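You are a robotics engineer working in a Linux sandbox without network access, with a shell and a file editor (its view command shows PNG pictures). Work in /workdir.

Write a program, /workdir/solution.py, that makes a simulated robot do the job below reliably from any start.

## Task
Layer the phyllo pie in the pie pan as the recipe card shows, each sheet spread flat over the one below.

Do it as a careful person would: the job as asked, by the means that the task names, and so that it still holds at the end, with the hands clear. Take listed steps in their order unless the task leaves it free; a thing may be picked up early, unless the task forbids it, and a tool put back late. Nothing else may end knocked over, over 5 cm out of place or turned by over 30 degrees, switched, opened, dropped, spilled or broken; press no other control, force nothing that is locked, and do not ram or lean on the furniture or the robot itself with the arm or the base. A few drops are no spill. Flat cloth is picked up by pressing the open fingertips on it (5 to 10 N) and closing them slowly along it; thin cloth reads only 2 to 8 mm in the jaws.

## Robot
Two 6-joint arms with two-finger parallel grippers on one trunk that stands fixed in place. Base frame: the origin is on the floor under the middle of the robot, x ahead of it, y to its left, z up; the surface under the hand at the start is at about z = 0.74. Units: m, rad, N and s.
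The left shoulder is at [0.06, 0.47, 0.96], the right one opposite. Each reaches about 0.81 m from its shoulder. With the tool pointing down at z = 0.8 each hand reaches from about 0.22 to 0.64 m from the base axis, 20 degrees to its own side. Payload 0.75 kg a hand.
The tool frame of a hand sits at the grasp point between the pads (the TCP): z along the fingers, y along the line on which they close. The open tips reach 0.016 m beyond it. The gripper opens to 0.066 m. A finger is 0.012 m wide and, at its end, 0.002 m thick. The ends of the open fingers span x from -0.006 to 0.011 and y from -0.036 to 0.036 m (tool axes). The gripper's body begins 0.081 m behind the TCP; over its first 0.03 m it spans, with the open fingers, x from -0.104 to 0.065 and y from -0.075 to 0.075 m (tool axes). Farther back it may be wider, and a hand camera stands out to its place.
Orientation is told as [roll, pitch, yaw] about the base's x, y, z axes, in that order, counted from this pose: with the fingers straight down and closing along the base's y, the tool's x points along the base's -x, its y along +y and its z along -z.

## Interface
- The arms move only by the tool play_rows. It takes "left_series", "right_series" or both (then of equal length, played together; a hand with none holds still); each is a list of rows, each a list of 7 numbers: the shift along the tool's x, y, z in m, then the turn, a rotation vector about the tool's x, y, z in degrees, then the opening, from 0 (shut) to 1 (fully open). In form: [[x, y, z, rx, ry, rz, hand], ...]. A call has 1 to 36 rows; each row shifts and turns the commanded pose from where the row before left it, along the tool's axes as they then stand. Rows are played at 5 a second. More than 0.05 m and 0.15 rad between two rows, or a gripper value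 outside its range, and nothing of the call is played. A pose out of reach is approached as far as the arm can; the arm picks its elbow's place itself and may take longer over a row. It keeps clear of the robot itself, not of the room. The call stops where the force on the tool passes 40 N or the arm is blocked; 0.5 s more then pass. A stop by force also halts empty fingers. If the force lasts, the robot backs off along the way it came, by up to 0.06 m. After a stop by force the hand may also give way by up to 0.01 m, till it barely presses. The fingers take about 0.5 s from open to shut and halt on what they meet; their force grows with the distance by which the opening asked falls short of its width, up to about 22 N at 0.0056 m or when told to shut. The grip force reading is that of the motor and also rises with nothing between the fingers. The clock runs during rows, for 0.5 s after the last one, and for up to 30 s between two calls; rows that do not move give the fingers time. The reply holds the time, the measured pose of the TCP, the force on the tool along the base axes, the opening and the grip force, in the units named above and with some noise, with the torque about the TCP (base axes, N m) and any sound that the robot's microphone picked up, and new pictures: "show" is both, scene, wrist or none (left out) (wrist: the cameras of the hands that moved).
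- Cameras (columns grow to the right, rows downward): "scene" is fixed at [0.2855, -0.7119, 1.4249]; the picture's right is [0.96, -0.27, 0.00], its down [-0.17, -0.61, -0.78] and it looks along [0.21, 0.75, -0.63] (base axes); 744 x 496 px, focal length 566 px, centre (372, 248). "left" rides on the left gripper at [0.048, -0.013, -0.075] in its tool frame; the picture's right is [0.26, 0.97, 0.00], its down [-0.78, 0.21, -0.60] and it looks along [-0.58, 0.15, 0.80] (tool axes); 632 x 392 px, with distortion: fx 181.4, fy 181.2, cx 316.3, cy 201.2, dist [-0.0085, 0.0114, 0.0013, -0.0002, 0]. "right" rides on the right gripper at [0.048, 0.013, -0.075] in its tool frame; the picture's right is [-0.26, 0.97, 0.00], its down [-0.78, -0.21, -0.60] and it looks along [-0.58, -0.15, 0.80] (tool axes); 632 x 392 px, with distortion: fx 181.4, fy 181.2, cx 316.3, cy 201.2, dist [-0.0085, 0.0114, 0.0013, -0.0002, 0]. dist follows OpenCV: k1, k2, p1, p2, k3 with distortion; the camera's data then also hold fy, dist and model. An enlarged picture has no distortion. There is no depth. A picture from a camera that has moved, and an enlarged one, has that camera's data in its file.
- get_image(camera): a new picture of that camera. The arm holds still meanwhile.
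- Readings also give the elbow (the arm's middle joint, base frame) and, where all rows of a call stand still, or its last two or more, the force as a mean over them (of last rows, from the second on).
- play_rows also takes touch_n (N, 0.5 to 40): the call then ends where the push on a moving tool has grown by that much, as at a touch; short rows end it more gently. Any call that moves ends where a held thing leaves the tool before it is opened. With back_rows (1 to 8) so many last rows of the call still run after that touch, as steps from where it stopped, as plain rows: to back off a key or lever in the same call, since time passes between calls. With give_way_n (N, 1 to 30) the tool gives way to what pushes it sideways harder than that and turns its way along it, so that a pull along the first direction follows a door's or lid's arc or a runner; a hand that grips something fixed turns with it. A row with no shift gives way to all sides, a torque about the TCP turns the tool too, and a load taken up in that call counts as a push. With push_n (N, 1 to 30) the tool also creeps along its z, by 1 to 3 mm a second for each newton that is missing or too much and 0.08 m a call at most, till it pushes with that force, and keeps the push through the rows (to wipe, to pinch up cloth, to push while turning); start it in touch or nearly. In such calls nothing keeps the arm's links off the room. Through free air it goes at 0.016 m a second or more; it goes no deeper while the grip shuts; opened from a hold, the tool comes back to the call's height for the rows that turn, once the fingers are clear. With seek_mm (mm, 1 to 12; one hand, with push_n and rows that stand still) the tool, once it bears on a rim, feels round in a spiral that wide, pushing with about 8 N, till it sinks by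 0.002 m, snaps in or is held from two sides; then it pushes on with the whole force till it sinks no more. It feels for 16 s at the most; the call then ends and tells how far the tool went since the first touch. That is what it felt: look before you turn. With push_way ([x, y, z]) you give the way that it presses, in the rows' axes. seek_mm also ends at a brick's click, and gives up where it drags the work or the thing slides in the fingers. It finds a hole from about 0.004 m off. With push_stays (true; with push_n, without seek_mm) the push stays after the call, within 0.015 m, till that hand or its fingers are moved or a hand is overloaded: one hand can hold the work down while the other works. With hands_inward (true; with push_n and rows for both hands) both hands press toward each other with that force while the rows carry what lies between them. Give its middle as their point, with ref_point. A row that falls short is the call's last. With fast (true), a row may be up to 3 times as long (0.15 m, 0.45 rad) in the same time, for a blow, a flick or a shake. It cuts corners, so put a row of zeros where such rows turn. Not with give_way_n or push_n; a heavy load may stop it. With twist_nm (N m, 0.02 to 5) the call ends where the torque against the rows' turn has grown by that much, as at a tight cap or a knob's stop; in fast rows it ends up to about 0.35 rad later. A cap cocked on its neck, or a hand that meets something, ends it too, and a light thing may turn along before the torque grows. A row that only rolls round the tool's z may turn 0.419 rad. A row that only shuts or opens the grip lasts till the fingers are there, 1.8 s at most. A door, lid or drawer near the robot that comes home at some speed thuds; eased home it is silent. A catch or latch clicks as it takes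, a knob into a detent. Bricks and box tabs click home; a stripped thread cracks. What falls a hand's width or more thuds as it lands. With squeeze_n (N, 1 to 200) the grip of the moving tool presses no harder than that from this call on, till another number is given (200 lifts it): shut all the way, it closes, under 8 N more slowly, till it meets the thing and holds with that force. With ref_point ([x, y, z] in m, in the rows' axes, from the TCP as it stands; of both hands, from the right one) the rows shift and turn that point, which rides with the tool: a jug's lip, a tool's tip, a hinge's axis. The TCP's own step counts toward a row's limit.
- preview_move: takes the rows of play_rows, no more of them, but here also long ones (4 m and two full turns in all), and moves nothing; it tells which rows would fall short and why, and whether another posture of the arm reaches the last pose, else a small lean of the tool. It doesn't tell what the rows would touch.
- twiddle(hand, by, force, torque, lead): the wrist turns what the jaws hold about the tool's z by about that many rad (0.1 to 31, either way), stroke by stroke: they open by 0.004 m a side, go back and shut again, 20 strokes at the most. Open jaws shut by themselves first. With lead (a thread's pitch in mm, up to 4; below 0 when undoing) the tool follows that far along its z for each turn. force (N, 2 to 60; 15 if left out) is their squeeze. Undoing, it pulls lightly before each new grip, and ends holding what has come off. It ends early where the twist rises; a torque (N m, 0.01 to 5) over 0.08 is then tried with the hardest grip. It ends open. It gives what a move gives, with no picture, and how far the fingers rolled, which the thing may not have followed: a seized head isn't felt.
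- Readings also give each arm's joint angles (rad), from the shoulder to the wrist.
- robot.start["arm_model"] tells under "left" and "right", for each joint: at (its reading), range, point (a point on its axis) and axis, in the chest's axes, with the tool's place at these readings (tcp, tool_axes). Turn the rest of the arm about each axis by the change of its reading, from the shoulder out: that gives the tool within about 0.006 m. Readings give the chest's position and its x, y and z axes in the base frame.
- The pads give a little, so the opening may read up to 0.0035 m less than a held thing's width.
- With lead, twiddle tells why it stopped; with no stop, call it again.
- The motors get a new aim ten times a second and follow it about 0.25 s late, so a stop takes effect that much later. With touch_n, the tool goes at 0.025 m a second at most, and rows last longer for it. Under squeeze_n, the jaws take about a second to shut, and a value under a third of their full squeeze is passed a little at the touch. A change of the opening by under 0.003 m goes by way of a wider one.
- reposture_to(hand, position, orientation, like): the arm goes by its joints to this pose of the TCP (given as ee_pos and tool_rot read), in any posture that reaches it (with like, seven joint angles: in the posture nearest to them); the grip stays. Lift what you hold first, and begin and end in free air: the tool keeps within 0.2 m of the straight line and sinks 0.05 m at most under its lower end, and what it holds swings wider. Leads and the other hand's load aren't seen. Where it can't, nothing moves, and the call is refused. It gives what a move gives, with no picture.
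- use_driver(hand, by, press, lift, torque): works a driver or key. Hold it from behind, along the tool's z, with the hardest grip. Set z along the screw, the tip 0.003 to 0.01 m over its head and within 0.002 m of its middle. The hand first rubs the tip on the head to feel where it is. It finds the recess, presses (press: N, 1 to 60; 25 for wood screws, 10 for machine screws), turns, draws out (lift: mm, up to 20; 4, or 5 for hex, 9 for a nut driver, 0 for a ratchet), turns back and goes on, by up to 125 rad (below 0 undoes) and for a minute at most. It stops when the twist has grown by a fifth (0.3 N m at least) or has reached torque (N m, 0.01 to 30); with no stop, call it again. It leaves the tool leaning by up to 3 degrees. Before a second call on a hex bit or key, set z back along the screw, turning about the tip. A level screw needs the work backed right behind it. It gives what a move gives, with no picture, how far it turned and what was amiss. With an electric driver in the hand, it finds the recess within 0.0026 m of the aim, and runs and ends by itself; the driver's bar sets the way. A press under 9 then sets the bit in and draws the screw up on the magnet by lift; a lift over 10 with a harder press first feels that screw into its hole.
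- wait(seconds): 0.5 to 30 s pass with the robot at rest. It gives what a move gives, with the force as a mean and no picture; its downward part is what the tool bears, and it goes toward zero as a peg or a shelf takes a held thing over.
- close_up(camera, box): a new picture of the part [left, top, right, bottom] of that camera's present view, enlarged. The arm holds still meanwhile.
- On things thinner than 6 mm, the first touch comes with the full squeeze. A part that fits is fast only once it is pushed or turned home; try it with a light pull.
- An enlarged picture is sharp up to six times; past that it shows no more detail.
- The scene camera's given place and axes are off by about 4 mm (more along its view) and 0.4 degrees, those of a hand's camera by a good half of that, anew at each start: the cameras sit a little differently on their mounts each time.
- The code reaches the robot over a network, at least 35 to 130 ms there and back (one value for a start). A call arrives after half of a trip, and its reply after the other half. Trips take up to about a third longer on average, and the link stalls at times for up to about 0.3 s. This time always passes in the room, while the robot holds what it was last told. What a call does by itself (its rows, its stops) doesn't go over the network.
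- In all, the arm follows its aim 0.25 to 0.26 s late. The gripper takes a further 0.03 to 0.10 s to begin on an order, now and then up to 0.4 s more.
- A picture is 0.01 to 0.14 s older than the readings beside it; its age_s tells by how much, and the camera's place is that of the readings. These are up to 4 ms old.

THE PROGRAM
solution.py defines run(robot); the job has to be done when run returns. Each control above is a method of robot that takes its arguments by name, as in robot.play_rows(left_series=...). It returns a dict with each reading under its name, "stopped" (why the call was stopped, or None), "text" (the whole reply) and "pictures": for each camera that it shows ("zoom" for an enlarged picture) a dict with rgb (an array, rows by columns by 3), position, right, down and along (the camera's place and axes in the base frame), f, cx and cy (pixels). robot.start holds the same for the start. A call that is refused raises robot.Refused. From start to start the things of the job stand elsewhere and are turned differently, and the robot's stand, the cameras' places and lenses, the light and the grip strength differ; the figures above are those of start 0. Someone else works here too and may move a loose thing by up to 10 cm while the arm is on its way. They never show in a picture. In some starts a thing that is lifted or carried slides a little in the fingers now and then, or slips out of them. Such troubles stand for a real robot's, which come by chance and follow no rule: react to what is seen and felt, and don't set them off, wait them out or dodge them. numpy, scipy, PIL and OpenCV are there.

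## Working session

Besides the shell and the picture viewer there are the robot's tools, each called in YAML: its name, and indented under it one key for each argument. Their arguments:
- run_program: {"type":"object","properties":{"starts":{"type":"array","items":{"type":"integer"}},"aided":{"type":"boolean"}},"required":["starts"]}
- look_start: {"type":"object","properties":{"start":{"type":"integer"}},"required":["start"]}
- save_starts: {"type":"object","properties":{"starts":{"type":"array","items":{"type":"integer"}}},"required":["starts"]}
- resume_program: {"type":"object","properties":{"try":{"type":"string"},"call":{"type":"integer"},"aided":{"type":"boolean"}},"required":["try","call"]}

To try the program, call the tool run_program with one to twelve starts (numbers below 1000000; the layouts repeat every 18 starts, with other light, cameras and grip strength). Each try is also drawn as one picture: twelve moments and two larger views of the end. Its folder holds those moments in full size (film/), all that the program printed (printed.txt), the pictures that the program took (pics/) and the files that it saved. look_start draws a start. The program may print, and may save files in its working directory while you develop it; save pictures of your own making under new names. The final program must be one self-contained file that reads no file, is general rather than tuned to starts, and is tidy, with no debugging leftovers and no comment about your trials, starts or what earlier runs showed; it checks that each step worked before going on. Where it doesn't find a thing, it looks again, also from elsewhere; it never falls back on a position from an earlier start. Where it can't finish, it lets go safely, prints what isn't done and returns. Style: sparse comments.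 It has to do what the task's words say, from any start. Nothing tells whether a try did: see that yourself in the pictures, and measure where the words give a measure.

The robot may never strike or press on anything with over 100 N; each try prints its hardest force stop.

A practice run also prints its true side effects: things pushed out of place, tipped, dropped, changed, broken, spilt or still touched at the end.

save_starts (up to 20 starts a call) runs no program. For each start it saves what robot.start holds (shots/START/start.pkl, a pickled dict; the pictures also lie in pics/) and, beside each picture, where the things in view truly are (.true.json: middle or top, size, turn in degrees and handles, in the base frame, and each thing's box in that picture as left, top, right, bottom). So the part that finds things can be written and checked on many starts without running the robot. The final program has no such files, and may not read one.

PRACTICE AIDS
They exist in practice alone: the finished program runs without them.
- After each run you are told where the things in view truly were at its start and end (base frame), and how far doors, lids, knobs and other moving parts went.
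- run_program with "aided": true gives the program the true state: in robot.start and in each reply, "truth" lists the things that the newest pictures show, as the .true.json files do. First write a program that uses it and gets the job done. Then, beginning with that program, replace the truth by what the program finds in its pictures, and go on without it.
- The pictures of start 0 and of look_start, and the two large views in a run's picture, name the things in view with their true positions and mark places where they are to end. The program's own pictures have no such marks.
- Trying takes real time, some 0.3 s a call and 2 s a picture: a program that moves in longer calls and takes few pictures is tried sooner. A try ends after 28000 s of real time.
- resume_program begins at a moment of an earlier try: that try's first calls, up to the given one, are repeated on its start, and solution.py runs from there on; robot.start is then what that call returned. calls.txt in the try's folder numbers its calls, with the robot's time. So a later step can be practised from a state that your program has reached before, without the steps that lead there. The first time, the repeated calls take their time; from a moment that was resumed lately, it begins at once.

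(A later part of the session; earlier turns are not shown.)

```bash
cd /workdir && sed -n 1,420p src/b_see.py
```

```text
# ---------------------------------------------------------------- seeing

# The fingers' silhouettes in the left camera, in focal lengths from the picture's centre.
SHUT_FINGERS = [[(-1.2, 1.2), (-.68, .35), (-.6, 0), (-.47, -.16), (-.3, -.13), (.03, -.23), (.52, .05), (.8, .08),
                 (.93, .38), (1.2, 1.2)]]
OPEN_FINGERS = [[(-1.8, -.38), (-1.1, -.27), (-.31, -.3), (-.3, -.22), (-.95, 1.2), (-1.8, 1.2)],
                [(.29, -.04), (.33, -.14), (1., .2), (1.4, .25), (1.8, .5), (1.8, 1.2), (.5, 1.2)]]

VIEW_DOUBT, SHAPE_DRIFT, EDGE_WEIGHT = np.repeat([0.012, 0.002], 3), np.array([0.001, 0.001, 0.004]), 0.09


def sample(image, uv):
    uv = np.float32(uv - 0.5)
    flat = uv.reshape(-1, uv.shape[-2], 2)
    return cv2.remap(image, flat, None, cv2.INTER_LINEAR).reshape(uv.shape[:-1] + image.shape[2:])


def ramp(value, low, high):
    return np.clip((value - low) / (high - low), 0, 1)


def hues(rgb):
    """Brightness, redness and yellowness of colours given relative to the table's."""
    r, g, b = np.moveaxis(rgb + 0.04, -1, 0)
    return g - 0.04, np.log(r / g), np.log(g / b)


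def gold(rgb):
    return 1.4 * rgb[..., 1] - rgb[..., 2]


def likeness(kind, rgb):
    light, red, yellow = hues(rgb)
    if kind == 'sheet':
        return ramp(light, 1.1, 1.3) * ramp(yellow, 0.03, 0.08) * ramp(yellow, 0.38, 0.28)
    if kind == 'board':
        return ramp(red, 0.12, 0.24) * ramp(yellow, 0.6, 0.45)
    if kind == 'mat':
        return ramp(red + yellow, -0.2, -0.45)
    if kind == 'butter':
        return ramp(yellow, 0.13, 0.25) * ramp(red, 0.35, 0.25) * ramp(light, 0.3, 0.5)
    return ramp(light, 1.1, 1.45) * ramp(yellow, 0.13, 0.07)


class View(Unknown):
    """A picture; unknown is the error (turn about the TCP, then shift) of its camera beyond the arm's offsets."""

    def __init__(self, picture, arm):
        self.picture, self.arm = picture, arm
        self.rgb = cv2.GaussianBlur(np.asarray(picture['rgb'], np.float32), (0, 0), 0.6)
        self.position = np.array(picture['position'], float)
        self.axes = np.array([picture[k] for k in ('right', 'down', 'along')], float)
        self.focal = np.array([picture['f'], picture.get('fy', picture['f'])])
        self.centre = np.array([picture['cx'], picture['cy']])
        self.pivot, self.levers = arm.reading()[0], levers(arm.side, *arm.reading())
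        super().__init__(arm.rest_at(self.pivot), np.diag(VIEW_DOUBT ** 2))
        free = np.ones(self.rgb.shape[:2], np.uint8)
        for finger in (SHUT_FINGERS if arm.width < 0.01 else OPEN_FINGERS):
            cv2.fillPoly(free, [np.int32(np.array(finger) * (SIDE[arm.side], 1) * self.focal + self.centre)], 0)
        self.free = cv2.erode(free, np.ones((7, 7)), borderValue=0).astype(np.float32)
        if arm.white is None:
            rgb, seen = self.look_at(place((0.48, 0, 0), square(0.45, 0.01)[27:63], TABLE), 1.)
            arm.white = np.median(rgb[seen], 0)

    def eye(self):
        error = self.levers @ self.arm.offsets.value + self.value
        T = turn(error[:3])
        return self.pivot + error[3:] + T @ (self.position - self.pivot), self.axes @ T.T

    def project(self, points):
        position, axes = self.eye()
        d = (points - position) @ axes.T
        xy = d[..., :2] / np.maximum(d[..., 2:], 0.3 * norm(d, axis=-1, keepdims=True))
        k1, k2, p1, p2, k3 = self.picture.get('dist', (0,) * 5)
        x, y, r = xy[..., 0], xy[..., 1], dot(xy, xy)
        s = 1 + r * (k1 + r * (k2 + r * k3))
        bent = np.stack([x * s + 2 * p1 * x * y + p2 * (r + 2 * x * x),
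                         y * s + p1 * (r + 2 * y * y) + 2 * p2 * x * y], -1)
        return bent * self.focal + self.centre

    def colours(self, uv, white=None):
        return sample(self.rgb, uv) / (self.arm.white if white is None else white), sample(self.free, uv) > 0.99

    def look_at(self, points, white=None):
        """Colours at these points and whether they are in sight."""
        return self.colours(self.project(points), white)


class Shape(Unknown):
    """A flat rectangular thing at pose (x, y, yaw), lying on another shape or on the table."""

    def __init__(self, kind, pose, on=None):
        super().__init__(pose, np.diag(np.square((0.05, 0.05, 0.3))))
        self.kind, self.on, self.support = kind, on, 0.
        self.at_pan = on is not None and on.kind == 'pan'
        self.size, self.thickness = np.array(SIZES[kind][:2]), SIZES[kind][2]

    @property
    def pose(self):
        return self.value

    def outline(self, spacing=0.005):
        points, normals = [], []
        margin = {'pan': 0.025, 'board': 0.012, 'mat': 0.012}.get(self.kind, 0.004)
        for axis in (0, 1):
            half = self.size[1 - axis] / 2 - margin
            along = np.linspace(-half, half, max(int(2 * half / spacing), 10))
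            for normal in (np.eye(2)[axis], -np.eye(2)[axis]):
                points.append(normal * self.size / 2 + np.outer(along, np.eye(2)[1 - axis]))
                normals.append(np.tile(normal, (len(along), 1)))
        return np.vstack(points), np.vstack(normals)

    def underside(self, P):
        """Heights of the thing's underside at these points."""
        flat = np.zeros(P.shape[:-1])
        if self.on is None:
            return flat + (BOARD_TOP - self.thickness if self.kind == 'board' else TABLE)
        top, beyond = self.on.underside(P) + self.on.thickness, self.on.beyond
        if self.kind == 'sheet':
            return np.maximum(top - 13 * beyond(P).max(-1).clip(0) ** 2, TABLE)
        middle, corners = beyond(place(self.pose, (0, 0))), beyond(self.corners())
        edge, tipped = middle.argmax(), ramp(middle.max(), -0.002, 0.004)
        if corners.min(0).max() > -0.002:
            return flat + TABLE
        if self.at_pan and middle.max() < -0.004:
            leans = ramp(corners.max(), -0.004, 0.002)
            return PAN_FLOOR + leans * (RIM - PAN_FLOOR) * (1 - beyond(P)[..., edge] / corners[:, edge].min())
        return top - tipped * self.on.thickness * beyond(P)[..., edge] / max(corners[:, edge].max(), 0.01)

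    def top(self, P):
        """How low a fingertip can go at these points."""
        beyond = self.beyond(P).max(-1)
        return TABLE + self.thickness * ((beyond < 0.008) & ((beyond > -0.012) | (self.kind != 'pan')))

    def corners(self):
        return place(self.pose, self.size / 2 * [(1, 1), (1, -1), (-1, 1), (-1, -1)])

    def beyond(self, P):
        return abs(local(self.pose, P)[..., :2]) - self.size / 2

    def rim(self, eye):
        """Points of the outline as seen from eye, in the thing's own frame, and their outward normals."""
        points, normals = self.outline()
        P = place(self.pose, points)
        side_shows = dot(place((0, 0, self.pose[2]), normals), eye - P) > 0
        return np.c_[points, self.underside(P) + self.thickness * ~(side_shows & (self.kind in SOLID_COLOURED))], normals


SOLID_COLOURED = ('board', 'mat', 'butter')
FILLING_TOP, TINTS = 0.755, {'butter': 0.3, 'feta': -0.05}


def wall_shows(P, outward, eye):
    return dot(outward, eye - P) < 0.2 * (eye[2] - RIM)


def edge_strength(shape, rgb):
    """How much each place along outward colour profiles looks like that thing's edge."""
    light, red, yellow = hues(rgb)
    if shape.kind == 'pan':
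        return 5 * gaussian_filter1d(light, 1.5, order=1) * ramp(gaussian_filter1d(light, 1.5), 1.1, 0.9)
    light = rgb[..., 2] if shape.at_pan else light
    light = light / (light.mean(-1, keepdims=True) + 0.1)
    tint = {'board': red, 'mat': -(red + yellow) / 2, 'butter': gold(rgb) / 2}.get(shape.kind, light)
    return -5 * gaussian_filter1d(tint, 2., order=1)


def match(view, shape, covers, reach):
    """Finds the shape's edges within reach pixels of where they are expected."""
    eye = view.eye()[0]
    points, normals = shape.rim(eye)
    P, normals = place(shape.pose, points), place((0, 0, shape.pose[2]), normals)
    uv = view.project(P)
    along = view.project(P + 1e-3 * np.cross(UP, normals)) - uv
    across = unit(along[:, ::-1] * (1, -1) + 1e-9)
    across *= np.sign(dot(across, view.project(P + 1e-3 * normals) - uv))[:, None]
    offsets = np.arange(-reach - 2, reach + 2.1, 0.5)
    rgb, seen = view.colours(uv[:, None] + offsets[:, None] * across[:, None])
    seen = minimum_filter1d(seen, 7)
    shown = seen[:, len(offsets) // 2] & (norm(along, axis=1) > 0.1) & (unit(eye - P)[:, 2] > 0.35)
    if shape.kind == 'pan':
        dough = likeness('sheet', rgb[:, len(offsets) // 2 - 4:len(offsets) // 2 + 1]).mean(1)
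        shown &= wall_shows(P, normals, eye) & (dough < 0.4)
    if shape.kind == 'sheet':
        shown &= points[:, 1] > -SHEET[1] / 2 + 1e-3
    for cover in covers:
        through = P + (eye - P) * ((cover.underside(P) - P[:, 2]) / (eye[2] - P[:, 2]))[:, None]
        shown &= cover.beyond(through).max(-1) > 0.003
    strength = edge_strength(shape, rgb) * seen
    best = 4 + (strength * np.exp(-0.5 * (offsets / (1.5 * reach)) ** 2))[:, 4:-4].argmax(1)
    low, peak, high = (strength[np.arange(len(best)), best + i] for i in (-1, 0, 1))
    found = shown & (peak > 0.05) & (peak >= np.maximum(low, high))
    offset = offsets[best] + 0.25 * (high - low) / np.maximum(2 * peak - low - high, 1e-6)
    tolerance = np.maximum(2, 0.002 * view.focal[0] / norm(P - eye, axis=1))
    return points[found], across[found], (dot(uv, across) + offset)[found], tolerance[found], shown.sum()


class Belief:
    """All that the accepted pictures have shown of arms, cameras and things, as one normal distribution."""

    def __init__(self):
        self.parts, self.spread, self.pending = [], np.zeros((0, 0)), None

    def fit(self, views, shapes, reaches):
        """Adjusts all unknowns until the outlines lie on the pictures' edges; notes how well each is supported."""
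        parts = list(dict.fromkeys(self.parts + [view.arm.offsets for view in views] + views + shapes))
        ends = np.cumsum([len(part.guess) for part in parts])
        columns = {part: slice(end - len(part.guess), end) for part, end in zip(parts, ends)}
        spread = block_diag(self.spread, *(part.spread for part in parts[len(self.parts):]))
        for shape in shapes:
            spread[columns[shape], columns[shape]] += np.diag(SHAPE_DRIFT ** 2)
        prior = np.linalg.inv(spread)

        def misses(view, shape, points, across, target, *_):
            """The edges' misses in pixels, and how they change with the unknowns."""
            P = place(shape.pose, points)
            miss, *moved = (dot(view.project(P + step), across) - target for step in 1e-4 * np.eye(4, 3, -1))
            slope, slopes = (np.array(moved) - miss).T / 1e-4, np.zeros((len(miss), ends[-1]))
            slopes[:, columns[view]] = -np.c_[np.cross(P - view.pivot, slope), slope]
            slopes[:, columns[view.arm.offsets]] = slopes[:, columns[view]] @ view.levers
            slopes[:, columns[shape]] = np.c_[slope[:, :2], np.cross(P - place(shape.pose, (0, 0)), slope)[:, 2]]
            return miss, slopes

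        for reach in reaches:
            matches = [(view, shape, *match(view, shape, [s for s in shapes if s.on is shape], reach))
                       for view in views for shape in shapes]
            for scale in np.maximum(0.7, reach * np.array([0.5, 0.25, 0.12])):
                miss, slopes = map(np.concatenate, zip(*(misses(*m) for m in matches)))
                weighted = slopes.T * EDGE_WEIGHT / (1 + (miss / scale) ** 2)
                away = np.concatenate([part.value - part.guess for part in parts])
                known = prior + weighted @ slopes
                step = np.linalg.solve(known, prior @ away + weighted @ miss)
                for part in parts:
                    part.value = part.value - step[columns[part]]
        self.pending = parts, known
        counts = np.reshape([((abs(misses(*m)[0]) < m[-2]).sum(), m[-1]) for m in matches], (len(views), -1, 2))
        for shape, (hits, shown) in zip(shapes, counts.sum(0)):
            shape.support = hits / (shown + 5)
        return counts[..., 0] / (counts[..., 1] + 5)

    def settle(self, good):
        """Takes the last fit over if it is good, else forgets it."""
        parts, known = self.pending
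        for part in parts:
            part.value = part.guess = part.value if good else part.guess
        if good:
            self.parts, self.spread = parts, np.linalg.inv(known)
        return good


def square(half, cell):
    steps = np.arange(-half, half, cell) + cell / 2
    return np.stack(np.meshgrid(steps, steps, indexing='ij'), -1)


def mean_over(image, size, cell):
    return cv2.blur(np.float32(image), tuple(int(s / cell / 2) * 2 + 1 for s in size[::-1]),
                    borderType=cv2.BORDER_REPLICATE)


def patch_score(views, kind, P, cell):
    """How well a rectangle around each point has the thing's colour while its surroundings do not."""
    size, scores = np.array(SIZES[kind][:2]), []
    outer = size + size[1] / 3
    share = size.prod() / outer.prod()
    for view in views:
        rgb, seen = view.look_at(P)
        mask, sure = likeness(kind, rgb) * seen, 1.
        if kind == 'board':
            mask, sure = np.maximum(mask, likeness('sheet', rgb)), ramp(mean_over(mask, size, cell), -0.02, 0.03)
        mask = np.where(seen, mask, 0.4)
        inside = mean_over(mask, size, cell)
        scores.append(sure * (inside - 0.7 * (mean_over(mask, outer, cell) - share * inside) / (1 - share)))
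    return np.max(scores, 0)


def outline_score(views, kind, P, cell, on_dough=False):
    """How well all four edges of the thing show around each point."""
    sights, size, total = [(view.eye()[0], *view.look_at(P)) for view in views], SIZES[kind], 1.
    for axis, sign in product((0, 1), (1, -1)):
        edges, weights = 0.03, 0.1
        for eye, rgb, seen in sights:
            light, red, yellow = hues(rgb)
            seen = minimum_filter1d(seen, 5, axis)
            if kind == 'pan':
                inside = np.roll(light, 2 * sign, axis)
                edge = ramp(light / (inside + 0.01), 1.05, 1.25) * ramp(inside, 1., 0.8) * (abs(red + yellow) < 0.25)
                edge = maximum_filter1d(edge, 3, axis)
                seen &= wall_shows(P, sign * unit(P.take(1, axis) - P.take(0, axis))[0], eye)
                seen &= np.roll(likeness('sheet', rgb), sign, axis) < 0.5
            else:
                tint = gold(rgb) if kind == 'butter' else np.where(yellow < 0.2, np.log(light + 0.05), -3)
                if on_dough:
                    tint = 1.5 * yellow if kind == 'butter' else 2.5 * np.log(rgb[..., 2] + 0.05)
                edge = sum(share * ramp(np.roll(tint, k * sign, axis) - np.roll(tint, -k * sign, axis), 0.05, 0.35)
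                           for k, share in ((3, 0.7), (1, 0.3)))
            edges, weights = edges + edge * seen, weights + seen
        line = mean_over(edges / weights, np.roll((cell, 0.8 * size[1 - axis]), axis), cell)
        total = total * np.roll(line, -sign * round(size[axis] / 2 / cell), axis).clip(0.02)
    return total ** 0.25


def search(score_of, views, kind, z, centre, distance, cell, yaws, avoid=()):
    """Places within that distance of centre where a thing of this kind seems to lie, as (score, pose), best first."""
    found, (length, width, _) = [], SIZES[kind]
    grid = square(distance + length / 2 + 0.015, cell)
    for yaw in yaws:
        P = place((*centre[:2], yaw), grid, z)
        score = score_of(views, kind, P, cell)
        score[(P[..., 0] < 0.22) | (P[..., 0] > 0.76) | (norm(grid, axis=-1) > distance)] = 0
        for shape in avoid:
            score[shape.beyond(P).max(-1) < 0.3 * width] = 0
        peaks = np.argwhere((score == maximum_filter(score, 9)) & (score > 0.25))
        found += [(float(score[i, j]), np.r_[P[i, j, :2], yaw]) for i, j in peaks]
    best = []
    for score, pose in sorted(found, key=lambda f: -f[0]):
        if all(norm(pose[:2] - other[:2]) > 0.9 * width for _, other in best):
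            best.append((score, pose))
    return best


def fan(middle, half, step):
    return middle + rad(np.arange(-half, half + 1, step))


def well_supported(supports, pan):
    """Whether both cameras see board and mat where they are thought to be, and the pan shows."""
    return supports[:, :2].min() > 0.3 and supports[:, :2].mean() > 0.55 and pan.support > 0.3


def find_room(belief, views):
    """Board, mat and pan, sought all over the table; None if one is not seen."""
    for lean in 0.035 * np.vstack([np.zeros(6), np.eye(2, 6), -np.eye(2, 6)]):
        views[0].value, views[1].value = lean, -lean
        found = [search(patch_score, views, 'board', BOARD_TOP, (0.48, -0.22), 0.3, 0.006, fan(0, 36, 6)),
                 search(patch_score, views, 'mat', TABLE, (0.48, 0.3), 0.3, 0.006, fan(0, 42, 6))]
        if not all(found):
            continue
        room = [Shape(kind, best[0][1]) for kind, best in zip(('board', 'mat'), found)]
        supports = belief.fit(views, room, (25, 14, 8, 4))
        for _, pose in search(outline_score, views, 'pan', RIM, (0.48, 0.05), 0.27, 0.003, fan(0, 21, 3), room)[:1]:
            room.append(Shape('pan', pose))
            supports = belief.fit(views, room, (4, 4, 3))
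        if belief.settle(len(room) == 3 and well_supported(supports, room[2]) and room[2].support > 0.5):
            return room


def coverage(views, kind, P):
    """How much each of these points looks like that kind of thing; nan where no camera sees it."""
    sights = [view.look_at(P) for view in views]
    count = sum(seen.astype(float) for _, seen in sights)
    return sum(likeness(kind, rgb) * seen for rgb, seen in sights) / np.where(count, count, np.nan)


def find_top_sheet(views, board):
    """The uppermost sheet of the shingled pile, which is the leftmost."""
    grid = square(0.16, 0.002)[50:110]
    covered = np.nan_to_num(coverage(views[-1:], 'sheet', place(board.pose, grid, BOARD_TOP))).mean(0) > 0.5
    if covered.sum() * 0.002 < 0.7 * SHEET[1]:
        return None
    middle = place(board.pose, (-0.019, grid[0, covered, 1].max() - SHEET[1] / 2))
    return Shape('sheet', (*middle[:2], board.pose[2]), board)


def swivel(view, sheet):
    """By how much the sheet has been turned about its near left corner, judged by its left edge."""
    angle, aside, along = np.meshgrid(fan(0, 16, 0.5), np.arange(-0.006, 0.007, 0.001), np.arange(0.1, 0.235, 0.003))
    sights = []
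    for side in (-0.003, 0.003):
        P = place(sheet.pose, CORNER + np.stack([along, along * np.tan(angle) + aside + side], -1))
        sights.append(view.look_at(P + sheet.underside(P)[..., None] * UP))
    (inner, seen), (outer, _) = sights
    edge = (seen * (inner - outer)[..., 1].clip(0) / inner[..., 1].clip(1) * likeness('sheet', inner)).mean(-1)
    return angle[..., 0].flat[edge.argmax()] if edge.max() > 0.1 else 0.


def filling_near(view, item, distance):
    """The (score, pose) of a filling like this one within that distance of it."""
    z = item.underside(item.corners()).mean() + item.thickness if item.at_pan else TABLE + 0.013
    found = search(partial(outline_score, on_dough=item.at_pan), [view], item.kind, z, item.pose, distance, 0.0015,
                   fan(0, 42 if item.kind == 'butter' else 87, 6))
    return found[0] if found and found[0][0] > 0.45 else None


def find_fillings(view, kind, mat, avoid):
    """Fillings of this kind on the mat or the table, surest first."""
    rough = search(patch_score, [view], kind, TABLE + 0.013, (0.48, 0.3), 0.38, 0.004, rad((0, 45, 90, 135)), avoid)
    found = filter(None, (filling_near(view, Shape(kind, pose, mat), 0.025) for _, pose in rough[:8]))
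    fillings = []
    for _, pose in sorted(found, key=lambda f: -f[0]):
        if all(norm(pose[:2] - other.pose[:2]) > 0.03 for other in fillings):
            fillings.append(Shape(kind, pose, mat))
    return fillings


def stands_out(views, kind, pose, pan):
    """Whether what lies at this pose is bright and has the filling's tint, as against the nearest dough in the pan."""
    def seen_hues(centre, points):
        sights = [view.look_at(place(centre, points, FILLING_TOP)) for view in views]
        return hues(np.concatenate([rgb[seen] for rgb, seen in sights]))

    dough = seen_hues(pan.pose, local(pan.pose, pose)[:2].clip((-0.06, -0.03), (0.06, 0.03)) + square(0.06, 0.005))[2]
    light, _, yellow = np.median(seen_hues(pose, square(0.35, 0.07) * SIZES[kind][:2]), 1)
    return light > 1.05 and (yellow - np.percentile(dough, 65)) / TINTS[kind] > 1


def fillings_at_pan(views, kind, pan):
    """The fillings of this kind that lie open on the dough, or at the rim."""
    found = search(partial(outline_score, on_dough=True), views, kind, FILLING_TOP, pan.pose, 0.2, 0.002,
                   fan(0, 40 if kind == 'butter' else 85, 10))
    return [Shape(kind, pose, pan) for score, pose in found
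            if score > 0.55 and within(pan.pose, PAN, pose, 0.03) and stands_out(views, kind, pose, pan)]


def filled(views, pan, level):
    """The share of a sheet's place in the pan that is bright with dough."""
    sights = [view.look_at(place(pan.pose, square(0.1, 0.005)[:, 6:34], level)) for view in views]
    seen = np.any([seen for _, seen in sights], 0)
```

```bash
cd /workdir && tail -3 src/b_see.py && cat src/c_plan.py
```

```text
    sights = [view.look_at(place(pan.pose, square(0.1, 0.005)[:, 6:34], level)) for view in views]
    seen = np.any([seen for _, seen in sights], 0)
    return np.any([seen & (rgb[..., 1] > 1.1) for rgb, seen in sights], 0).sum() / max(seen.sum(), 1)


# ---------------------------------------------------------------- planning

CORNER = np.array([-SHEET[0] / 2, SHEET[1] / 2])
GRIP_Z, BITE, ENTRY = 0.782, 0.019, 0.025
ASKEW = -np.arctan2(SHEET[1], SHEET[0])
DRAG_HEIGHT, DROP_HEIGHT, LAST_PULL, OVERSHOOT = 0.12, 0.026, 0.05, 0.02
VIA, SWEEP, BOW = (0.03, -0.1), rad(-22), 0.01
Plan = namedtuple('Plan', 'cost side flip tips axes')
Grip = namedtuple('Grip', 'cost width take put')


def overlap(p, R, width, pan, board, outside, inside, room=0.02):
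    """How deep the hand would stand in the room's things, given the heights in and around the pan."""
    P = p[..., None, :] + hand_points(width) @ np.swapaxes(R, -1, -2)
    floor = np.where(within(pan, PAN, P, 0.006), max(outside, RIM + 0.006), outside)
    floor[within(pan, PAN, P, -0.02)] = inside
    floor[within(board, BOARD, P, 0.002)] = BOARD_TOP + 0.004
    floor[P[..., 0] < STAND_FRONT + room] = STAND_TOP + 0.035
    card = np.minimum(TABLE + (local(pan, P)[..., 0] - 0.15) / 0.3, 1.03)
    floor = np.where(abs(local(pan, P)[..., 1]) < 0.2, np.maximum(floor, card), floor)
    return (floor - P[..., 2]).max(-1).clip(0, 0.03) / 0.002


def span(length, height, friction=0.45):
    """Ground covered by a strip that is lifted at one end and just begins to slide."""
    lying = np.linspace(length - 1e-3, 1e-3, 80)
    a, free = friction * lying, length - lying
    return np.interp(height, np.hypot(free, a) - a, lying + a * np.arcsinh(free / a))


def drag_path(sheet, held, pan, level):
    """The (fingertip, sheet's yaw, slope) along the way: over the rim corner first, then down along the diagonal.

    The way down bows to the left, so that the hanging near corner does not jam on the pan's right wall."""
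    diagonal = -CORNER - held
    length = norm(diagonal)
    start, end = place(sheet, -CORNER, BOARD_TOP), place(pan, -CORNER, level)
    crossing, ahead = place(pan, -CORNER + VIA, RIM), end + LAST_PULL * pointing(pan[2] + ASKEW)
    lag = 0.25 * (sheet[2] - pan[2])
    keys = [(*start, sheet[2], GRIP_Z - BOARD_TOP),
            (*(start + 0.2 * (crossing - start)), pan[2] + SWEEP, 0.9 * DRAG_HEIGHT),
            (*crossing, pan[2] + SWEEP - lag, DRAG_HEIGHT),
            (*(ahead + OVERSHOOT * pointing(pan[2] + np.pi / 2)), pan[2] - lag, DRAG_HEIGHT),
            (*(end + 0.004 * pointing(pan[2] + ASKEW)), pan[2], DROP_HEIGHT)]
    stages = [(place(sheet, held, GRIP_Z), sheet[2], rad(35))]
    for k in range(1, 14):
        *tail, yaw, height = PchipInterpolator((0, 3, 6, 9, 13), keys)(k)
        aside = np.interp(k, (8, 10, 12, 13), (0, BOW, BOW, 0)) * pointing(pan[2] + np.pi / 2)
        tip = tail - span(length, height) * pointing(yaw + bearing(diagonal)) + height * UP + aside
        stages.append((tip, yaw, rad(np.interp(height, (DROP_HEIGHT, 0.13), (33, 55)))))
    return stages


def at_tip(tip, R, width=0., flip=1):
    """The TCP that puts the lower fingertip at tip."""
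    return tip - TIP * R[..., 2] - flip * R[..., 1] * width / 2


def scoop_path(sheet, z):
    """The lower fingertip before the overhanging corner, under it, raising it and ready to grip."""
    e, slope = unit(z * (1, 1, 0)), -z[..., 2:]
    x, y = np.moveaxis(e @ yawed(sheet[2]), -1, 0)[:2]
    edge = place(sheet, CORNER + (0.010, -0.010)) - 0.010 * e / np.maximum(x, -y)[..., None]
    low = np.maximum(0.763 - BITE * slope, TABLE + 0.007) * UP
    under = edge + BITE * np.sqrt(1 - slope ** 2) * e
    return (edge - ENTRY * e + low, under + low, under + 0.002 * e + 0.766 * UP, edge + (BITE + 0.003) * e + GRIP_Z * UP)


def cheapest(side, steps):
    """The cheapest way through (costs, positions, axes) options, one of each step, with little turning between."""
    wrists, z = [joints(side, p, R)[0][:, 3:] for _, p, R in steps], [R[..., 2] for *_, R in steps]
    total, back = steps[0][0], []
    for i in range(1, len(steps)):
        turning = 2 * ((wrists[i - 1][:, None] - wrists[i]) ** 2).sum(-1) + 20 * (1 - z[i - 1] @ z[i].T)
        ways = total[:, None] + turning * (0.6 if i == 1 else 1)
        back.append(ways.argmin(0))
        total = ways.min(0) + steps[i][0]
    picks = [total.argmin()]
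    for b in back[::-1]:
        picks.append(b[picks[-1]])
    return total.min(), [R[k] for (*_, R), k in zip(steps, picks[::-1])]


def heading(R, flip):
    """Where a hand would point if the sheet in its fingers were bent back flat."""
    z, normal = R[..., 2], -flip * R[..., 1]
    return bearing(z - (normal + UP) * z[..., 2:] / (1 + normal[..., 2:]))


def headed(z, azimuth, flip):
    """Tool axes with this z whose heading is azimuth."""
    mirror = unit(z - pointing(azimuth))
    return frame(z, flip * (UP - 2 * mirror * mirror[..., 2:]))


def plan_sheet(side, flip, sheet, board, pan, level, keep=None, gripped=None):
    """Chooses the hand's orientation all along the way; flip says which finger goes under the sheet.

    The sheet turns with the hand, so the hand has to keep the angle at which it took it."""
    def directions(skews, pitches):
        return pointing(sheet[2] + rad(skews)[:, None], rad(pitches)).reshape(-1, 3)

    def scooping():
        z = directions(range(-98, 15, 4), range(26, 59, 4)) if keep is None else keep[None]
        R, aside = frame(z, -flip * UP), wrap(bearing(z) - sheet[2] + rad(30))
        ps = [at_tip(tip, R, JAW, flip) for tip in scoop_path(sheet, z)[:2]]
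        trouble = [3 * strain(side, p, R) + overlap(p, R, JAW, pan, board, TABLE + 0.005, level + 0.004) for p in ps]
        steepness = np.degrees(np.arcsin(-z[:, 2]))
        return 10 * np.maximum(*trouble) + ((steepness - 38) / 10) ** 2 + (aside / rad(30)) ** 2, ps[1], R

    def holding(i, angle):
        (tip, yaw, slope), last = stages[i], i == len(stages) - 1
        if i == 0:
            R, width = frame(choices, -flip * pointing(yaw + ASKEW, slope - np.pi / 2)), 0.04
        else:
            angle = 0.92 * angle - rad(7)  # makes up for the twist that the drawn sheet takes on
            R, width = headed(choices, yaw + angle, flip), 0.02 * last
        p, normal = at_tip(tip, R, width, flip), -flip * R[..., 1]
        twist, steeper = wrap(bearing(normal) - yaw - ASKEW), np.arccos(normal[:, 2]) - slope
        cost = (10 * strain(side, p, R) + (wrap(heading(R, flip) - yaw - angle) / rad(2)) ** 2
                + weights[i] * ((np.maximum(twist, -0.6 * twist) / rad(16 if i else 25)) ** 2 + (steeper / rad(30)) ** 2))
        cost, p, R = (a[np.argsort(cost)[:50]] for a in (cost, p, R))
        cost += 10 * overlap(p, R, width, pan, board, RIM + 0.004, level + 0.004)
        if last:
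            cost += 10 * overlap(p + retreat(R), R, width, pan, board, TABLE, TABLE, 0.008)
        return cost, p, R

    held = CORNER + (0.018, -0.016) if keep is None else local(sheet, scoop_path(sheet, keep)[-1])[:2]
    stages = drag_path(sheet, held, pan, level)
    weights = np.r_[5, np.ones(len(stages) - 5), 2, 3, 5, 8]
    choices, first = directions(range(-130, 101, 6), (25, 30, 35, 40, 45, 51, 58, 65, 73)), scooping()
    if gripped:
        R, yaw = gripped
        start = [first, (np.zeros(1), at_tip(stages[0][0], R[None]), R[None])]
        ways = [start + [holding(i, heading(R, flip) - yaw) for i in range(1, len(stages))]]
    else:
        ways = ([first] + [holding(i, angle) for i in range(len(stages))] for angle in rad(np.arange(-80, 31, 5)))
    cost, axes = min((cheapest(side, steps) for steps in ways), key=lambda way: way[0])
    return Plan(cost, side, flip, [stage[0] for stage in stages], axes)


def retreat(R):
    """The step that draws the fingers out from under a laid corner."""
    return 0.012 * UP - 0.035 * unit(R[..., 2] * (1, 1, 0))


def best_plan(*layout):
    return min((plan_sheet(side, flip, *layout) for side in SIDE for flip in (1, -1)), key=lambda plan: plan.cost)


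def above(point, azimuth, pitch, R):
    """The TCP that has the fingertips just over the height of point, with the pads at it."""
    return at_tip(point + (0.002 + 0.007 * np.cos(pitch)) * UP + 0.005 * np.cos(pitch) * pointing(azimuth), R)


def best_grip(item, others, pan, board, goal, keep=None):
    """The easiest way for the left hand to take a filling and set it down flat at goal."""
    middle, grips = place(item.pose, (0, 0)), []
    turns = pan[2] + rad(np.arange(-180, 180, 15))
    for pitch, room in product(rad((40, 45, 52, 60, 70, 80, 90)), (0.02, 0.012)):
        width, Rs = item.size[1] + room, facing(turns, pitch)
        ps = above(goal + 0.006 * UP, turns, pitch, Rs)
        putting = (10 * (strain('left', ps, Rs) + overlap(ps, Rs, width, pan, board, TABLE, TABLE))
                   + 3 * strain('left', ps + 0.07 * UP, Rs) + 2 * wrap(turns - pan[2], np.pi / 2) ** 2)
        for quarter, askew in product(range(0, 360, 90 if item.kind == 'butter' else 180), (0, -18, 18)):
            azimuth = item.pose[2] + rad(quarter + askew)
            sides = np.outer((0.5, -0.5), pointing(azimuth + np.pi / 2))
            low = np.maximum(item.underside(middle + sides * item.size[1]), item.on.top(middle + sides * width))
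            R = turn(np.arctan2(low[0] - low[1], width) * pointing(azimuth)) @ facing(azimuth, pitch)
            p = above(middle + low.mean() * UP, azimuth, pitch, R)
            cost = (10 * (strain('left', p, R) + overlap(p, R, width, pan, board, TABLE - 0.01, TABLE))
                    + 3 * strain('left', p + 0.08 * UP, R) + 4 * (np.pi / 2 - pitch) ** 2 - 150 * room + abs(askew))
            hand = p + hand_points(width) @ R.T
            for other in others:
                beside = hand[hand[:, 2] < other.underside(hand) + other.thickness + 0.003]
                cost += 4e3 * (0.004 - other.beyond(beside).max(-1)).max(initial=0)
            if keep is not None:
                cost += 50 * norm(turn_of(keep.T @ R)) ** 2
            costs = cost + putting + 0.3 * ((joints('left', ps, Rs)[0] - joints('left', p, R)[0])[:, 3:] ** 2).sum(1)
            grips.append(Grip(costs.min(), width, (p, R), (ps[costs.argmin()], Rs[costs.argmin()])))
    return min(grips, key=lambda grip: grip.cost)
```

```bash
cd /workdir && cat src/d_main.py; ls dev; cat dev/hook.py; cat dev/lg.sh; cat dev/ed.py
```

```text
# ---------------------------------------------------------------- the job

# Where the hands look from: x, y, z, azimuth and pitch of the left hand, mirrored for the right.
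OUTLOOKS = ((0.245, 0.24, 1.25, -10, 72), (0.22, 0.29, 1.29, -15, 68), (0.24, 0.33, 1.2, -15, 74),
            (0.33, 0.3, 1.22, -20, 76))
# The feta lies beside the butter below it, not on top, where it would slide off.
SLOTS = {'butter': ((0, 0.052), (0, -0.052)), 'feta': ((0.06, 0), (-0.06, 0))}
GRIPPED = {'butter': (0.029, 0.036), 'feta': (0.035, 0.0445)}
TRIES = 5


class Trouble(Exception):
    pass


class Cook:
    def __init__(self, robot):
        self.robot, self.arms = robot, {side: Arm(robot, side) for side in SIDE}
        self.outlooks, self.belief, self.level = dict.fromkeys(SIDE), Belief(), PAN_FLOOR
        self.views = self.room = self.board = self.mat = self.pan = None

    def look(self, side):
        return View(self.robot.get_image(camera=side)['pictures'][side], self.arms[side])

    def go(self, side, pose):
        arm, self.outlooks[side] = self.arms[side], None
        for _ in range(2):
            with suppress(self.robot.Refused):
                if arm.jump(*pose):
                    return
            arm.move([raised(arm.pose(), 0.08)])
        raise Trouble(f'the {side} arm was stopped on its way')

    def withdraw(self, outlook=OUTLOOKS[0]):
        x, y, z, azimuth, pitch = outlook
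        for side, arm in sorted(self.arms.items(), key=lambda item: -item[1].pose()[0][2]):
            if self.outlooks[side] != outlook:
                self.go(side, (np.array([x, SIDE[side] * y, z]), facing(SIDE[side] * rad(azimuth), rad(pitch))))
                arm.grip(0, 1)
                self.outlooks[side] = outlook

    def take_in(self):
        """Finds board, mat and pan where they stood, or else anew."""
        if self.room and self.belief.settle(well_supported(self.belief.fit(self.views, self.room, (10, 5, 3)), self.pan)):
            return True
        room = find_room(self.belief, self.views)
        if room:
            self.board, self.mat, self.pan = self.room = room
        return room

    def survey(self, wanted, find, first=0):
        """Looks over the table, from one place after another until find() gives something."""
        for i in range(len(OUTLOOKS)):
            self.withdraw(OUTLOOKS[(first + i) % len(OUTLOOKS)])
            self.views = [self.look(side) for side in SIDE]
            found = self.take_in() and find()
            if found:
                return found
        raise Trouble(f'cannot see {wanted}')

    def close_look(self, view, things, reaches, support=0.5):
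        """Locates the hand among the things; False if the first of them is not where it was."""
        self.belief.fit([view], list(dict.fromkeys(things + self.room)), reaches)
        moved = norm((things[0].pose - things[0].guess)[:2])
        good = self.belief.settle(things[0].support > support and moved < 0.03 and norm(view.value[3:]) < 0.012)
        if good:
            view.arm.seen_from, view.arm.rest = view.pivot, view.value
        return good

    def give_up(self):
        """Opens the hands where they are and takes them away."""
        with suppress(Trouble, self.robot.Refused):
            for side, arm in self.arms.items():
                if self.outlooks[side] is None:
                    arm.grip(1)
            self.withdraw()

    # ------------------------------------------------------------ sheets

    def top_sheet(self):
        sheet = find_top_sheet(self.views, self.board)
        if sheet:
            self.belief.fit(self.views, [sheet], (6, 4, 3))
            return self.belief.settle(sheet.support > 0.4) and sheet

    def scoop(self, sheet):
        """Slips one finger under the sheet's overhanging corner and shuts; gives the plan if the corner is held."""
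        def poses(height=0.):
            R = plan.axes[0]
            return [(at_tip(tip + height * UP, R, JAW, plan.flip), R) for tip in scoop_path(sheet.pose, R[:, 2])]

        plan = best_plan(sheet.pose, self.board.pose, self.pan.pose, self.level)
        arm = self.arms[plan.side]
        self.go(plan.side, poses(0.11)[0])
        arm.move([(*poses(0.09)[0], 1.), poses(0.07)[0]], step=0.02, squeeze_n=200)
        for height, reaches in ((0.03, (30, 15, 8, 4)), (0., (12, 6, 4))):
            if not self.close_look(self.look(plan.side), [sheet], reaches):
                arm.move([poses(0.11)[0]])
                return None
            plan = plan_sheet(plan.side, plan.flip, sheet.pose, self.board.pose, self.pan.pose, self.level,
                              plan.axes[0][:, 2])
            arm.move([poses(height)[0]], step=0.015, learn=0.7)
        tip, R = scoop_path(sheet.pose, plan.axes[0][:, 2])[-1], plan.axes[1]
        closing = [(at_tip(tip + 0.003 * UP * (w < 0.6), R, w * JAW, plan.flip), R, w) for w in (0.6, 0.45, 0.3, 0.15, 0.)]
        if arm.move(poses()[1:2], step=0.008, learn=0.7):
            arm.move(poses()[1:] + closing, step=0.008)
            arm.grip(0, 2)
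            if holds_sheet(arm, 0.0008) and norm(arm.pose()[0] - closing[-1][0]) < 0.015:
                yaw = sheet.pose[2] + swivel(self.look(OTHER[plan.side]), sheet)
                return plan_sheet(plan.side, plan.flip, sheet.pose, self.board.pose, self.pan.pose, self.level,
                                  plan.axes[0][:, 2], (arm.pose()[1], yaw))
        self.let_go(arm)

    def let_go(self, arm):
        """Opens a little and draws the fingers out from under the sheet."""
        p, R = arm.true_goal()
        flip, opening = -np.sign(R[2, 1]), max(arm.opening, 0.3)
        tip = p + TIP * R[:, 2] + flip * R[:, 1] * arm.opening * JAW / 2
        steps = [(0, (arm.opening + opening) / 2), (0, opening), (retreat(R), opening)]
        arm.move([(at_tip(tip + step, R, w * JAW, flip), R, w) for step, w in steps], step=0.012)
        arm.move([raised(arm.true_goal(), 0.1)], step=0.015)

    def drag(self, plan):
        arm = self.arms[plan.side]
        path = [(at_tip(tip, R), R) for tip, R in zip(plan.tips[1:], plan.axes[2:])]
        for i in range(0, len(path), 4):
            arm.move(path[i:i + 4], step=0.012, swing=0.07)
            if not holds_sheet(arm):
                break
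        self.let_go(arm)

    def lies_spread(self, below, taken):
        """Whether dough fills the pan and hides the filling below, and the sheet taken is gone from the board."""
        rest = find_top_sheet(self.views, self.board)
        return (filled(self.views, self.pan, self.level) > 0.8 and (not rest or rest.pose[1] < taken.pose[1] - 0.015)
                and not (below and fillings_at_pan(self.views, below, self.pan)))

    def add_sheet(self, below):
        for attempt in range(TRIES):
            sheet = self.survey('a sheet on the board', self.top_sheet, attempt)
            plan = self.scoop(sheet)
            if plan:
                self.drag(plan)
                self.survey('the sheet lie spread in the pan', lambda: self.lies_spread(below, sheet))
                self.level += SIZES['sheet'][2]
                return
        raise Trouble('cannot get hold of the sheet')

    # ------------------------------------------------------------ fillings

    def loose_fillings(self, kind):
        found = find_fillings(self.views[0], kind, self.mat, [self.board, self.pan])
        self.belief.fit(self.views[:1], found + [self.mat], (4, 3))
        fillings = [Shape(kind, filling.pose, self.mat) for filling in found if filling.support > 0.55]
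        self.belief.settle(False)
        return fillings

    def slot(self, offset):
        return place(self.pan.pose, offset, self.level)

    def spot(self, view, fillings, reaches, support):
        """Finds the fillings again from close by; None if the first is gone."""
        self.belief.fit([view], self.room, 3 * np.array(reaches))
        near = filling_near(view, fillings[0], 0.04)
        fillings = [Shape(f.kind, near[1] if near and f is fillings[0] else f.pose, f.on) for f in fillings]
        return fillings if self.close_look(view, fillings, reaches, support) else None

    def pick(self, item, others, offset, support):
        """Takes the filling gently; gives the grip if it is held."""
        def choose(keep=None):
            return best_grip(item, others, self.pan.pose, self.board.pose, self.slot(offset), keep)

        arm, grip = self.arms['left'], choose()
        self.go('left', raised(grip.take, 0.11))
        arm.move([(*raised(grip.take, 0.085), 1.), raised(grip.take, 0.07)], step=0.015)
        for height, reaches in ((0.035, (15, 8, 4)), (0.018, (10, 5, 4))):
            seen = self.spot(self.look('left'), [item] + others, reaches, support)
            if not seen:
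                arm.move([raised(grip.take, 0.11)])
                return None
            item, *others = seen
            grip = choose(grip.take[1])
            arm.move([raised(grip.take, height + 0.02), raised(grip.take, height)], step=0.015, learn=0.7)
        opening = min(1., grip.width / JAW)
        arm.move([(*raised(grip.take, 0.016), opening), grip.take], step=0.006)
        for stuck in range(4):
            # So gentle a squeeze cannot shut fingertips that bear on the mat.
            if stuck or arm.borne > 6:
                arm.move([raised(grip.take, arm.pose()[0][2] - grip.take[0][2] + 0.0015)])
            arm.grip(0, 8, squeeze_n=3)
            if arm.width < GRIPPED[item.kind][1]:
                break
        held = holds(arm, item)
        if not held:
            arm.grip(opening)
        arm.move([raised(grip.take, 0.09)], step=0.015)
        return grip if held and holds(arm, item) else None

    def put(self, item, grip):
        arm = self.arms['left']
        arm.move([raised(grip.put, 0.09), raised(grip.put, 0.03)], learn=0.7)
        held = holds(arm, item)
        if held:
            arm.move([grip.put], step=0.006)
        arm.grip(min(1., (item.size[1] + 0.012) / JAW))
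        arm.move([raised(arm.true_goal(), 0.1)], step=0.015)
        return held

    def take_stock(self, kind, begun):
        """The free slots in the pan and the fillings to go there; None if the count does not add up."""
        free, items, strays = list(SLOTS[kind]), self.loose_fillings(kind), []
        for filling in fillings_at_pan(self.views, kind, self.pan):
            if free and within(self.pan.pose, SHEET, filling.corners(), -0.002).all():
                free.remove(min(free, key=lambda offset: norm(self.slot(offset)[:2] - filling.pose[:2])))
            elif all(norm((filling.pose - item.pose)[:2]) > 0.03 for item in items):
                strays.append(filling)
        items += strays[:max(len(free) - len(items), 0)]
        if len(items) == len(free) or (items and free and not begun):
            return free, items[:len(free)]

    def add_fillings(self, kind):
        brought = 0
        for tries in range(len(SLOTS[kind]) + TRIES):
            free, items = self.survey(f'all the {kind}', lambda: self.take_stock(kind, brought), tries - brought)
            if not free:
                self.level += 0.004
                return
            around = items + (self.loose_fillings('feta') if kind == 'butter' else [])
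            beside = {item: [other for other in around if other is not item] for item in items}
            cost = {(item, offset): best_grip(item, beside[item], self.pan.pose, self.board.pose, self.slot(offset)).cost
                    for item in items for offset in free}
            pairs = min((list(zip(items, order)) for order in permutations(free)), key=lambda ps: sum(map(cost.get, ps)))
            item, offset = min(pairs, key=cost.get)
            # A piece that has fallen may lie tilted, and then its outline never fits well.
            grip = self.pick(item, beside[item], offset, 0.4 if tries - brought < 2 else 0.1)
            if grip and self.put(item, grip):
                brought += 1
        raise Trouble(f'cannot bring the {kind} into the pan')


def raised(pose, height):
    return pose[0] + height * UP, pose[1]


def holds_sheet(arm, least=0.0004):
    return least < arm.width < 0.01


def holds(arm, item):
    return GRIPPED[item.kind][0] < arm.width < GRIPPED[item.kind][1]


def run(robot):
    cook, below = Cook(robot), None
    for done, layer in enumerate(RECIPE):
        try:
            if layer == 'sheet':
                cook.add_sheet(below)
            else:
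                cook.add_fillings(layer)
        except (Trouble, robot.Refused) as trouble:
            print(f'Stopped: {trouble}. Not done: {", ".join(RECIPE[done:])}.')
            cook.give_up()
            return
        below = layer
    print('The pie is layered.')
aid.py
c_plan_024.py
case.py
d10.py
d11.py
d12.py
d13.py
d2.py
d3.py
d4.py
d5.py
d6.py
d7.py
d8.py
d9.py
dbg.py
dr.py
drop.py
ds.py
e1.py
e10.py
e11.py
e12.py
e13.py
e14.py
e15.py
e16.py
e2.py
e3.py
e4.py
e5.py
e6.py
e7.py
e8.py
e9.py
ed.py
f1.py
f2.py
fit1.py
g1.py
g2.py
g3.py
g4.py
g5.py
h1.py
hook.py
lay.py
lg.sh
lib0.py
lib1.py
lib2.py
lib3.py
m1.py
mk.sh
mkres.py
mont.py
off.py
old
ortho.py
ov.py
r1.py
r2.py
res.py
res2.py
res3.py
res4.py
s1.py
s2.py
s3.py
sim.py
t1.py
t10.py
t11.py
t12.py
t13.py
t14.py
t15.py
t16.py
t17.py
t18.py
t19.py
t2.py
t20.py
t21.py
t22.py
t23.py
t24.py
t25.py
t3.py
t4.py
t5.py
t6.py
t7.py
t8.py
t9.py
truth.py
v1.py
v2.py


import traceback
def near(T,x):
    c=[t for t in things(T,{'mat':'filling board','board':'dough board'}.get(x.kind,x.kind)) if 'centre' in t]
    return min(c,key=lambda t:norm(np.array(t['centre'][:2])-x.pose[:2])) if c else None
def terr(x,T):
    t=near(T,x)
    if t is None: return '?'
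    b=tsheet(t) if x.kind=='sheet' else tpose(t,off=np.pi/2); a=x.pose
    return '%d,%d,%.0f'%(round((a[0]-b[0])*1e3),round((a[1]-b[1])*1e3),np.degrees(wrap(a[2]-b[2],np.pi/2)))
def hook(cls,name):
    def deco(f):
        old=getattr(cls,name); setattr(cls,name,lambda s,*a,**k:f(s,lambda:old(s,*a,**k),*a,**k))
    return deco
STATE=dict(n=0,step='',known={},pre=None)
def tag(s,t): STATE['n']+=1; s.robot.tag='%02d%s'%(STATE['n'],t)
def alltruth(s):
    T={}
    for x in s.robot.recent[-2:]:
        for t in x: T[t['name'],tuple(np.round(t.get('centre',0),2).ravel())]=t
    return list(T.values())
@hook(Cook,'survey')
def _(s,go,*a,**k):
    tag(s,'survey'); fail=None
    try: r=go()
    except Trouble as e: fail=e
    T=alltruth(s)
    if s.outlooks['left']!=OUTLOOKS[0]: log('  OUTLOOK',OUTLOOKS.index(s.outlooks['left']))
    if s.room is not STATE.get('room') and s.room: STATE['room']=s.room; log('room pan',terr(s.pan,T),'board',terr(s.board,T),'mat',terr(s.mat,T))
    for k in('pan','dough board','filling board'):
        for t in things(T,k)[:1]:
            if k in STATE['known'] and norm(STATE['known'][k]-t['centre'])>0.004: log('  MOVED',k,(t['centre']-STATE['known'][k]).round(3))
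            STATE['known'][k]=np.array(t['centre'])
    if STATE['pre'] and things(T,'pan'):
        kind,pre=STATE['pre']; STATE['pre']=None
        new=[t for t in things(T,kind) if 'centre' in t]
        if new and kind=='sheet':
            t=max(new,key=lambda t:min([norm(np.array(t['own_corners'])-k) for k in pre]+[9])); log(STATE['msg'],'=>',showk(t,tpan(T)),'f%.2f'%filled(s.views,s.pan,s.level))
        elif new:
            t=min(new,key=lambda t:norm(t['centre']-pre)); log(STATE['msg'],'=> PUT',((local(tpan(T),np.array(t['centre']))-0.744*UP)*1e3).round().astype(int),'t%d y%d'%(t['tilt'],round(wrap(t['yaw']+90-np.degrees(tpan(T)[2]),180))))
    STATE['T']=T
    if fail: raise fail
    return r
@hook(Cook,'close_look')
def _(s,go,view,th,*a):
    r=go(); T=s.robot.recent[-1]
    (log if not r or th[0].support<0.5 else lambda *a:builtins.print(*a,file=_calls))('   look',th[0].kind[0],'OK' if r else 'BAD','sup %.2f'%th[0].support,'err',terr(th[0],T),'pan',terr(s.pan,STATE['T']),'rest',np.degrees(view.value[:3]).round(1),(view.value[3:]*1e3).round().astype(int)); tag(s,'close'); return r
@hook(Cook,'scoop')
def _(s,go,sheet):
    tag(s,'close'); T=STATE['T']; t=near(T,sheet); r=go()
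    STATE['msg']='sheet '+(pinfo(r,sheet.pose[2])+' sw%d'%round(STATE['sw']) if r else 'MISSED')
    if not r: log(STATE['msg'])
    if r and t: STATE['pre']=('sheet',[np.array(x['own_corners']) for x in things(T,'sheet') if x is not t])
    return r
@hook(Cook,'pick')
def _(s,go,item,others,offset,*a):
    tag(s,'close'); t=near(STATE['T'],item); r=go()
    STATE['msg']='%s t%s '%(item.kind,t and t['tilt'])+('c%.0f pitch %.0f w %.1f'%(r.cost,np.degrees(np.arcsin(-r.take[1][2,2])),s.arms['left'].width*1e3) if r else 'MISSED w %.1f'%(s.arms['left'].width*1e3))
    if not r: log(STATE['msg'])
    STATE['pre']=r and (item.kind,s.slot(offset)); STATE['yaw']=r and np.arctan2(r.put[1][1,1],r.put[1][0,1])+np.pi/2 or 0
    return r
@hook(Arm,'move')
def _(s,go,path,**k):
    r=go()
    if k.get('learn') and k.get('step')==0.008: STATE['miss']=((s.reading()[0]-s.goal[0])*1e3).round().astype(int); builtins.print('   entry miss',STATE['miss'],file=_calls)
    return r
_swivel=swivel
def swivel(v,sh): a=_swivel(v,sh); STATE['sw']=np.degrees(a); return a
_drags=open('drag.pkl','wb')
@hook(Cook,'drag')
def _(s,go,plan):
    arm=s.arms[plan.side]; other='left' if plan.side=='right' else 'right'; tag(s,'drag'); rec=[]; pre=STATE['pre']
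    def snap():
        T=things(s.robot.get_image(camera=other).get('truth',[]),'sheet'); p,R=arm.pose()
        K=max([np.array(t['own_corners']) for t in T],key=lambda K:min([norm(K-k) for k in pre[1]]+[9])) if T and pre else None
        rec.append(dict(tip=p+TIP*R[:,2],R=R,w=arm.width,K=K))
    def mv(*a,**k):
        r=Arm.move(arm,*a,**k)
        if SNAP: snap()
        else: rec.append(dict(w=arm.width))
        return r
    if SNAP: snap()
    arm.move=mv
    try: r=go()
    finally: del arm.move
    W=[x['w']*1e3 for x in rec if x['w']<0.01]; STATE['msg']+=' w%.1f-%.1f'%(W[0],W[-1])
    pickle.dump(dict(plan=tuple(plan),rec=rec,pan=s.pan.pose,board=s.board.pose,level=s.level,T=STATE['T']),_drags); _drags.flush()
    return r
SNAP=True
_run=run
def run(robot):
    robot=Tap(robot); builtins_print=print
    globals()['print']=lambda *a:(log(*a),builtins.print(*a))
    try: _run(robot)
    except Exception: log(traceback.format_exc()[-700:])
    T=STATE['T']; pan=tpan(T); S=sorted([t for t in things(T,'sheet') if 'own_corners' in t],key=lambda t:t['centre'][2])
    log('end t',round(robot.last['clock']),' | '.join(' '.join(showk(t,pan).split()[i] for i in(1,5,7)) for t in S))
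#!/bin/bash
for d in $(ls -d /workdir/runs/$1_start* | sort -t t -k4 -V); do echo "== $(basename $d)"; grep -v "${2:-^zzz}" $d/log.txt | cut -c1-${3:-150}; done
def sub(f,a,b,n=1):
    f='/workdir/'+f; s=open(f).read(); assert s.count(a)==n,(f,a,s.count(a)); open(f,'w').write(s.replace(a,b))
```

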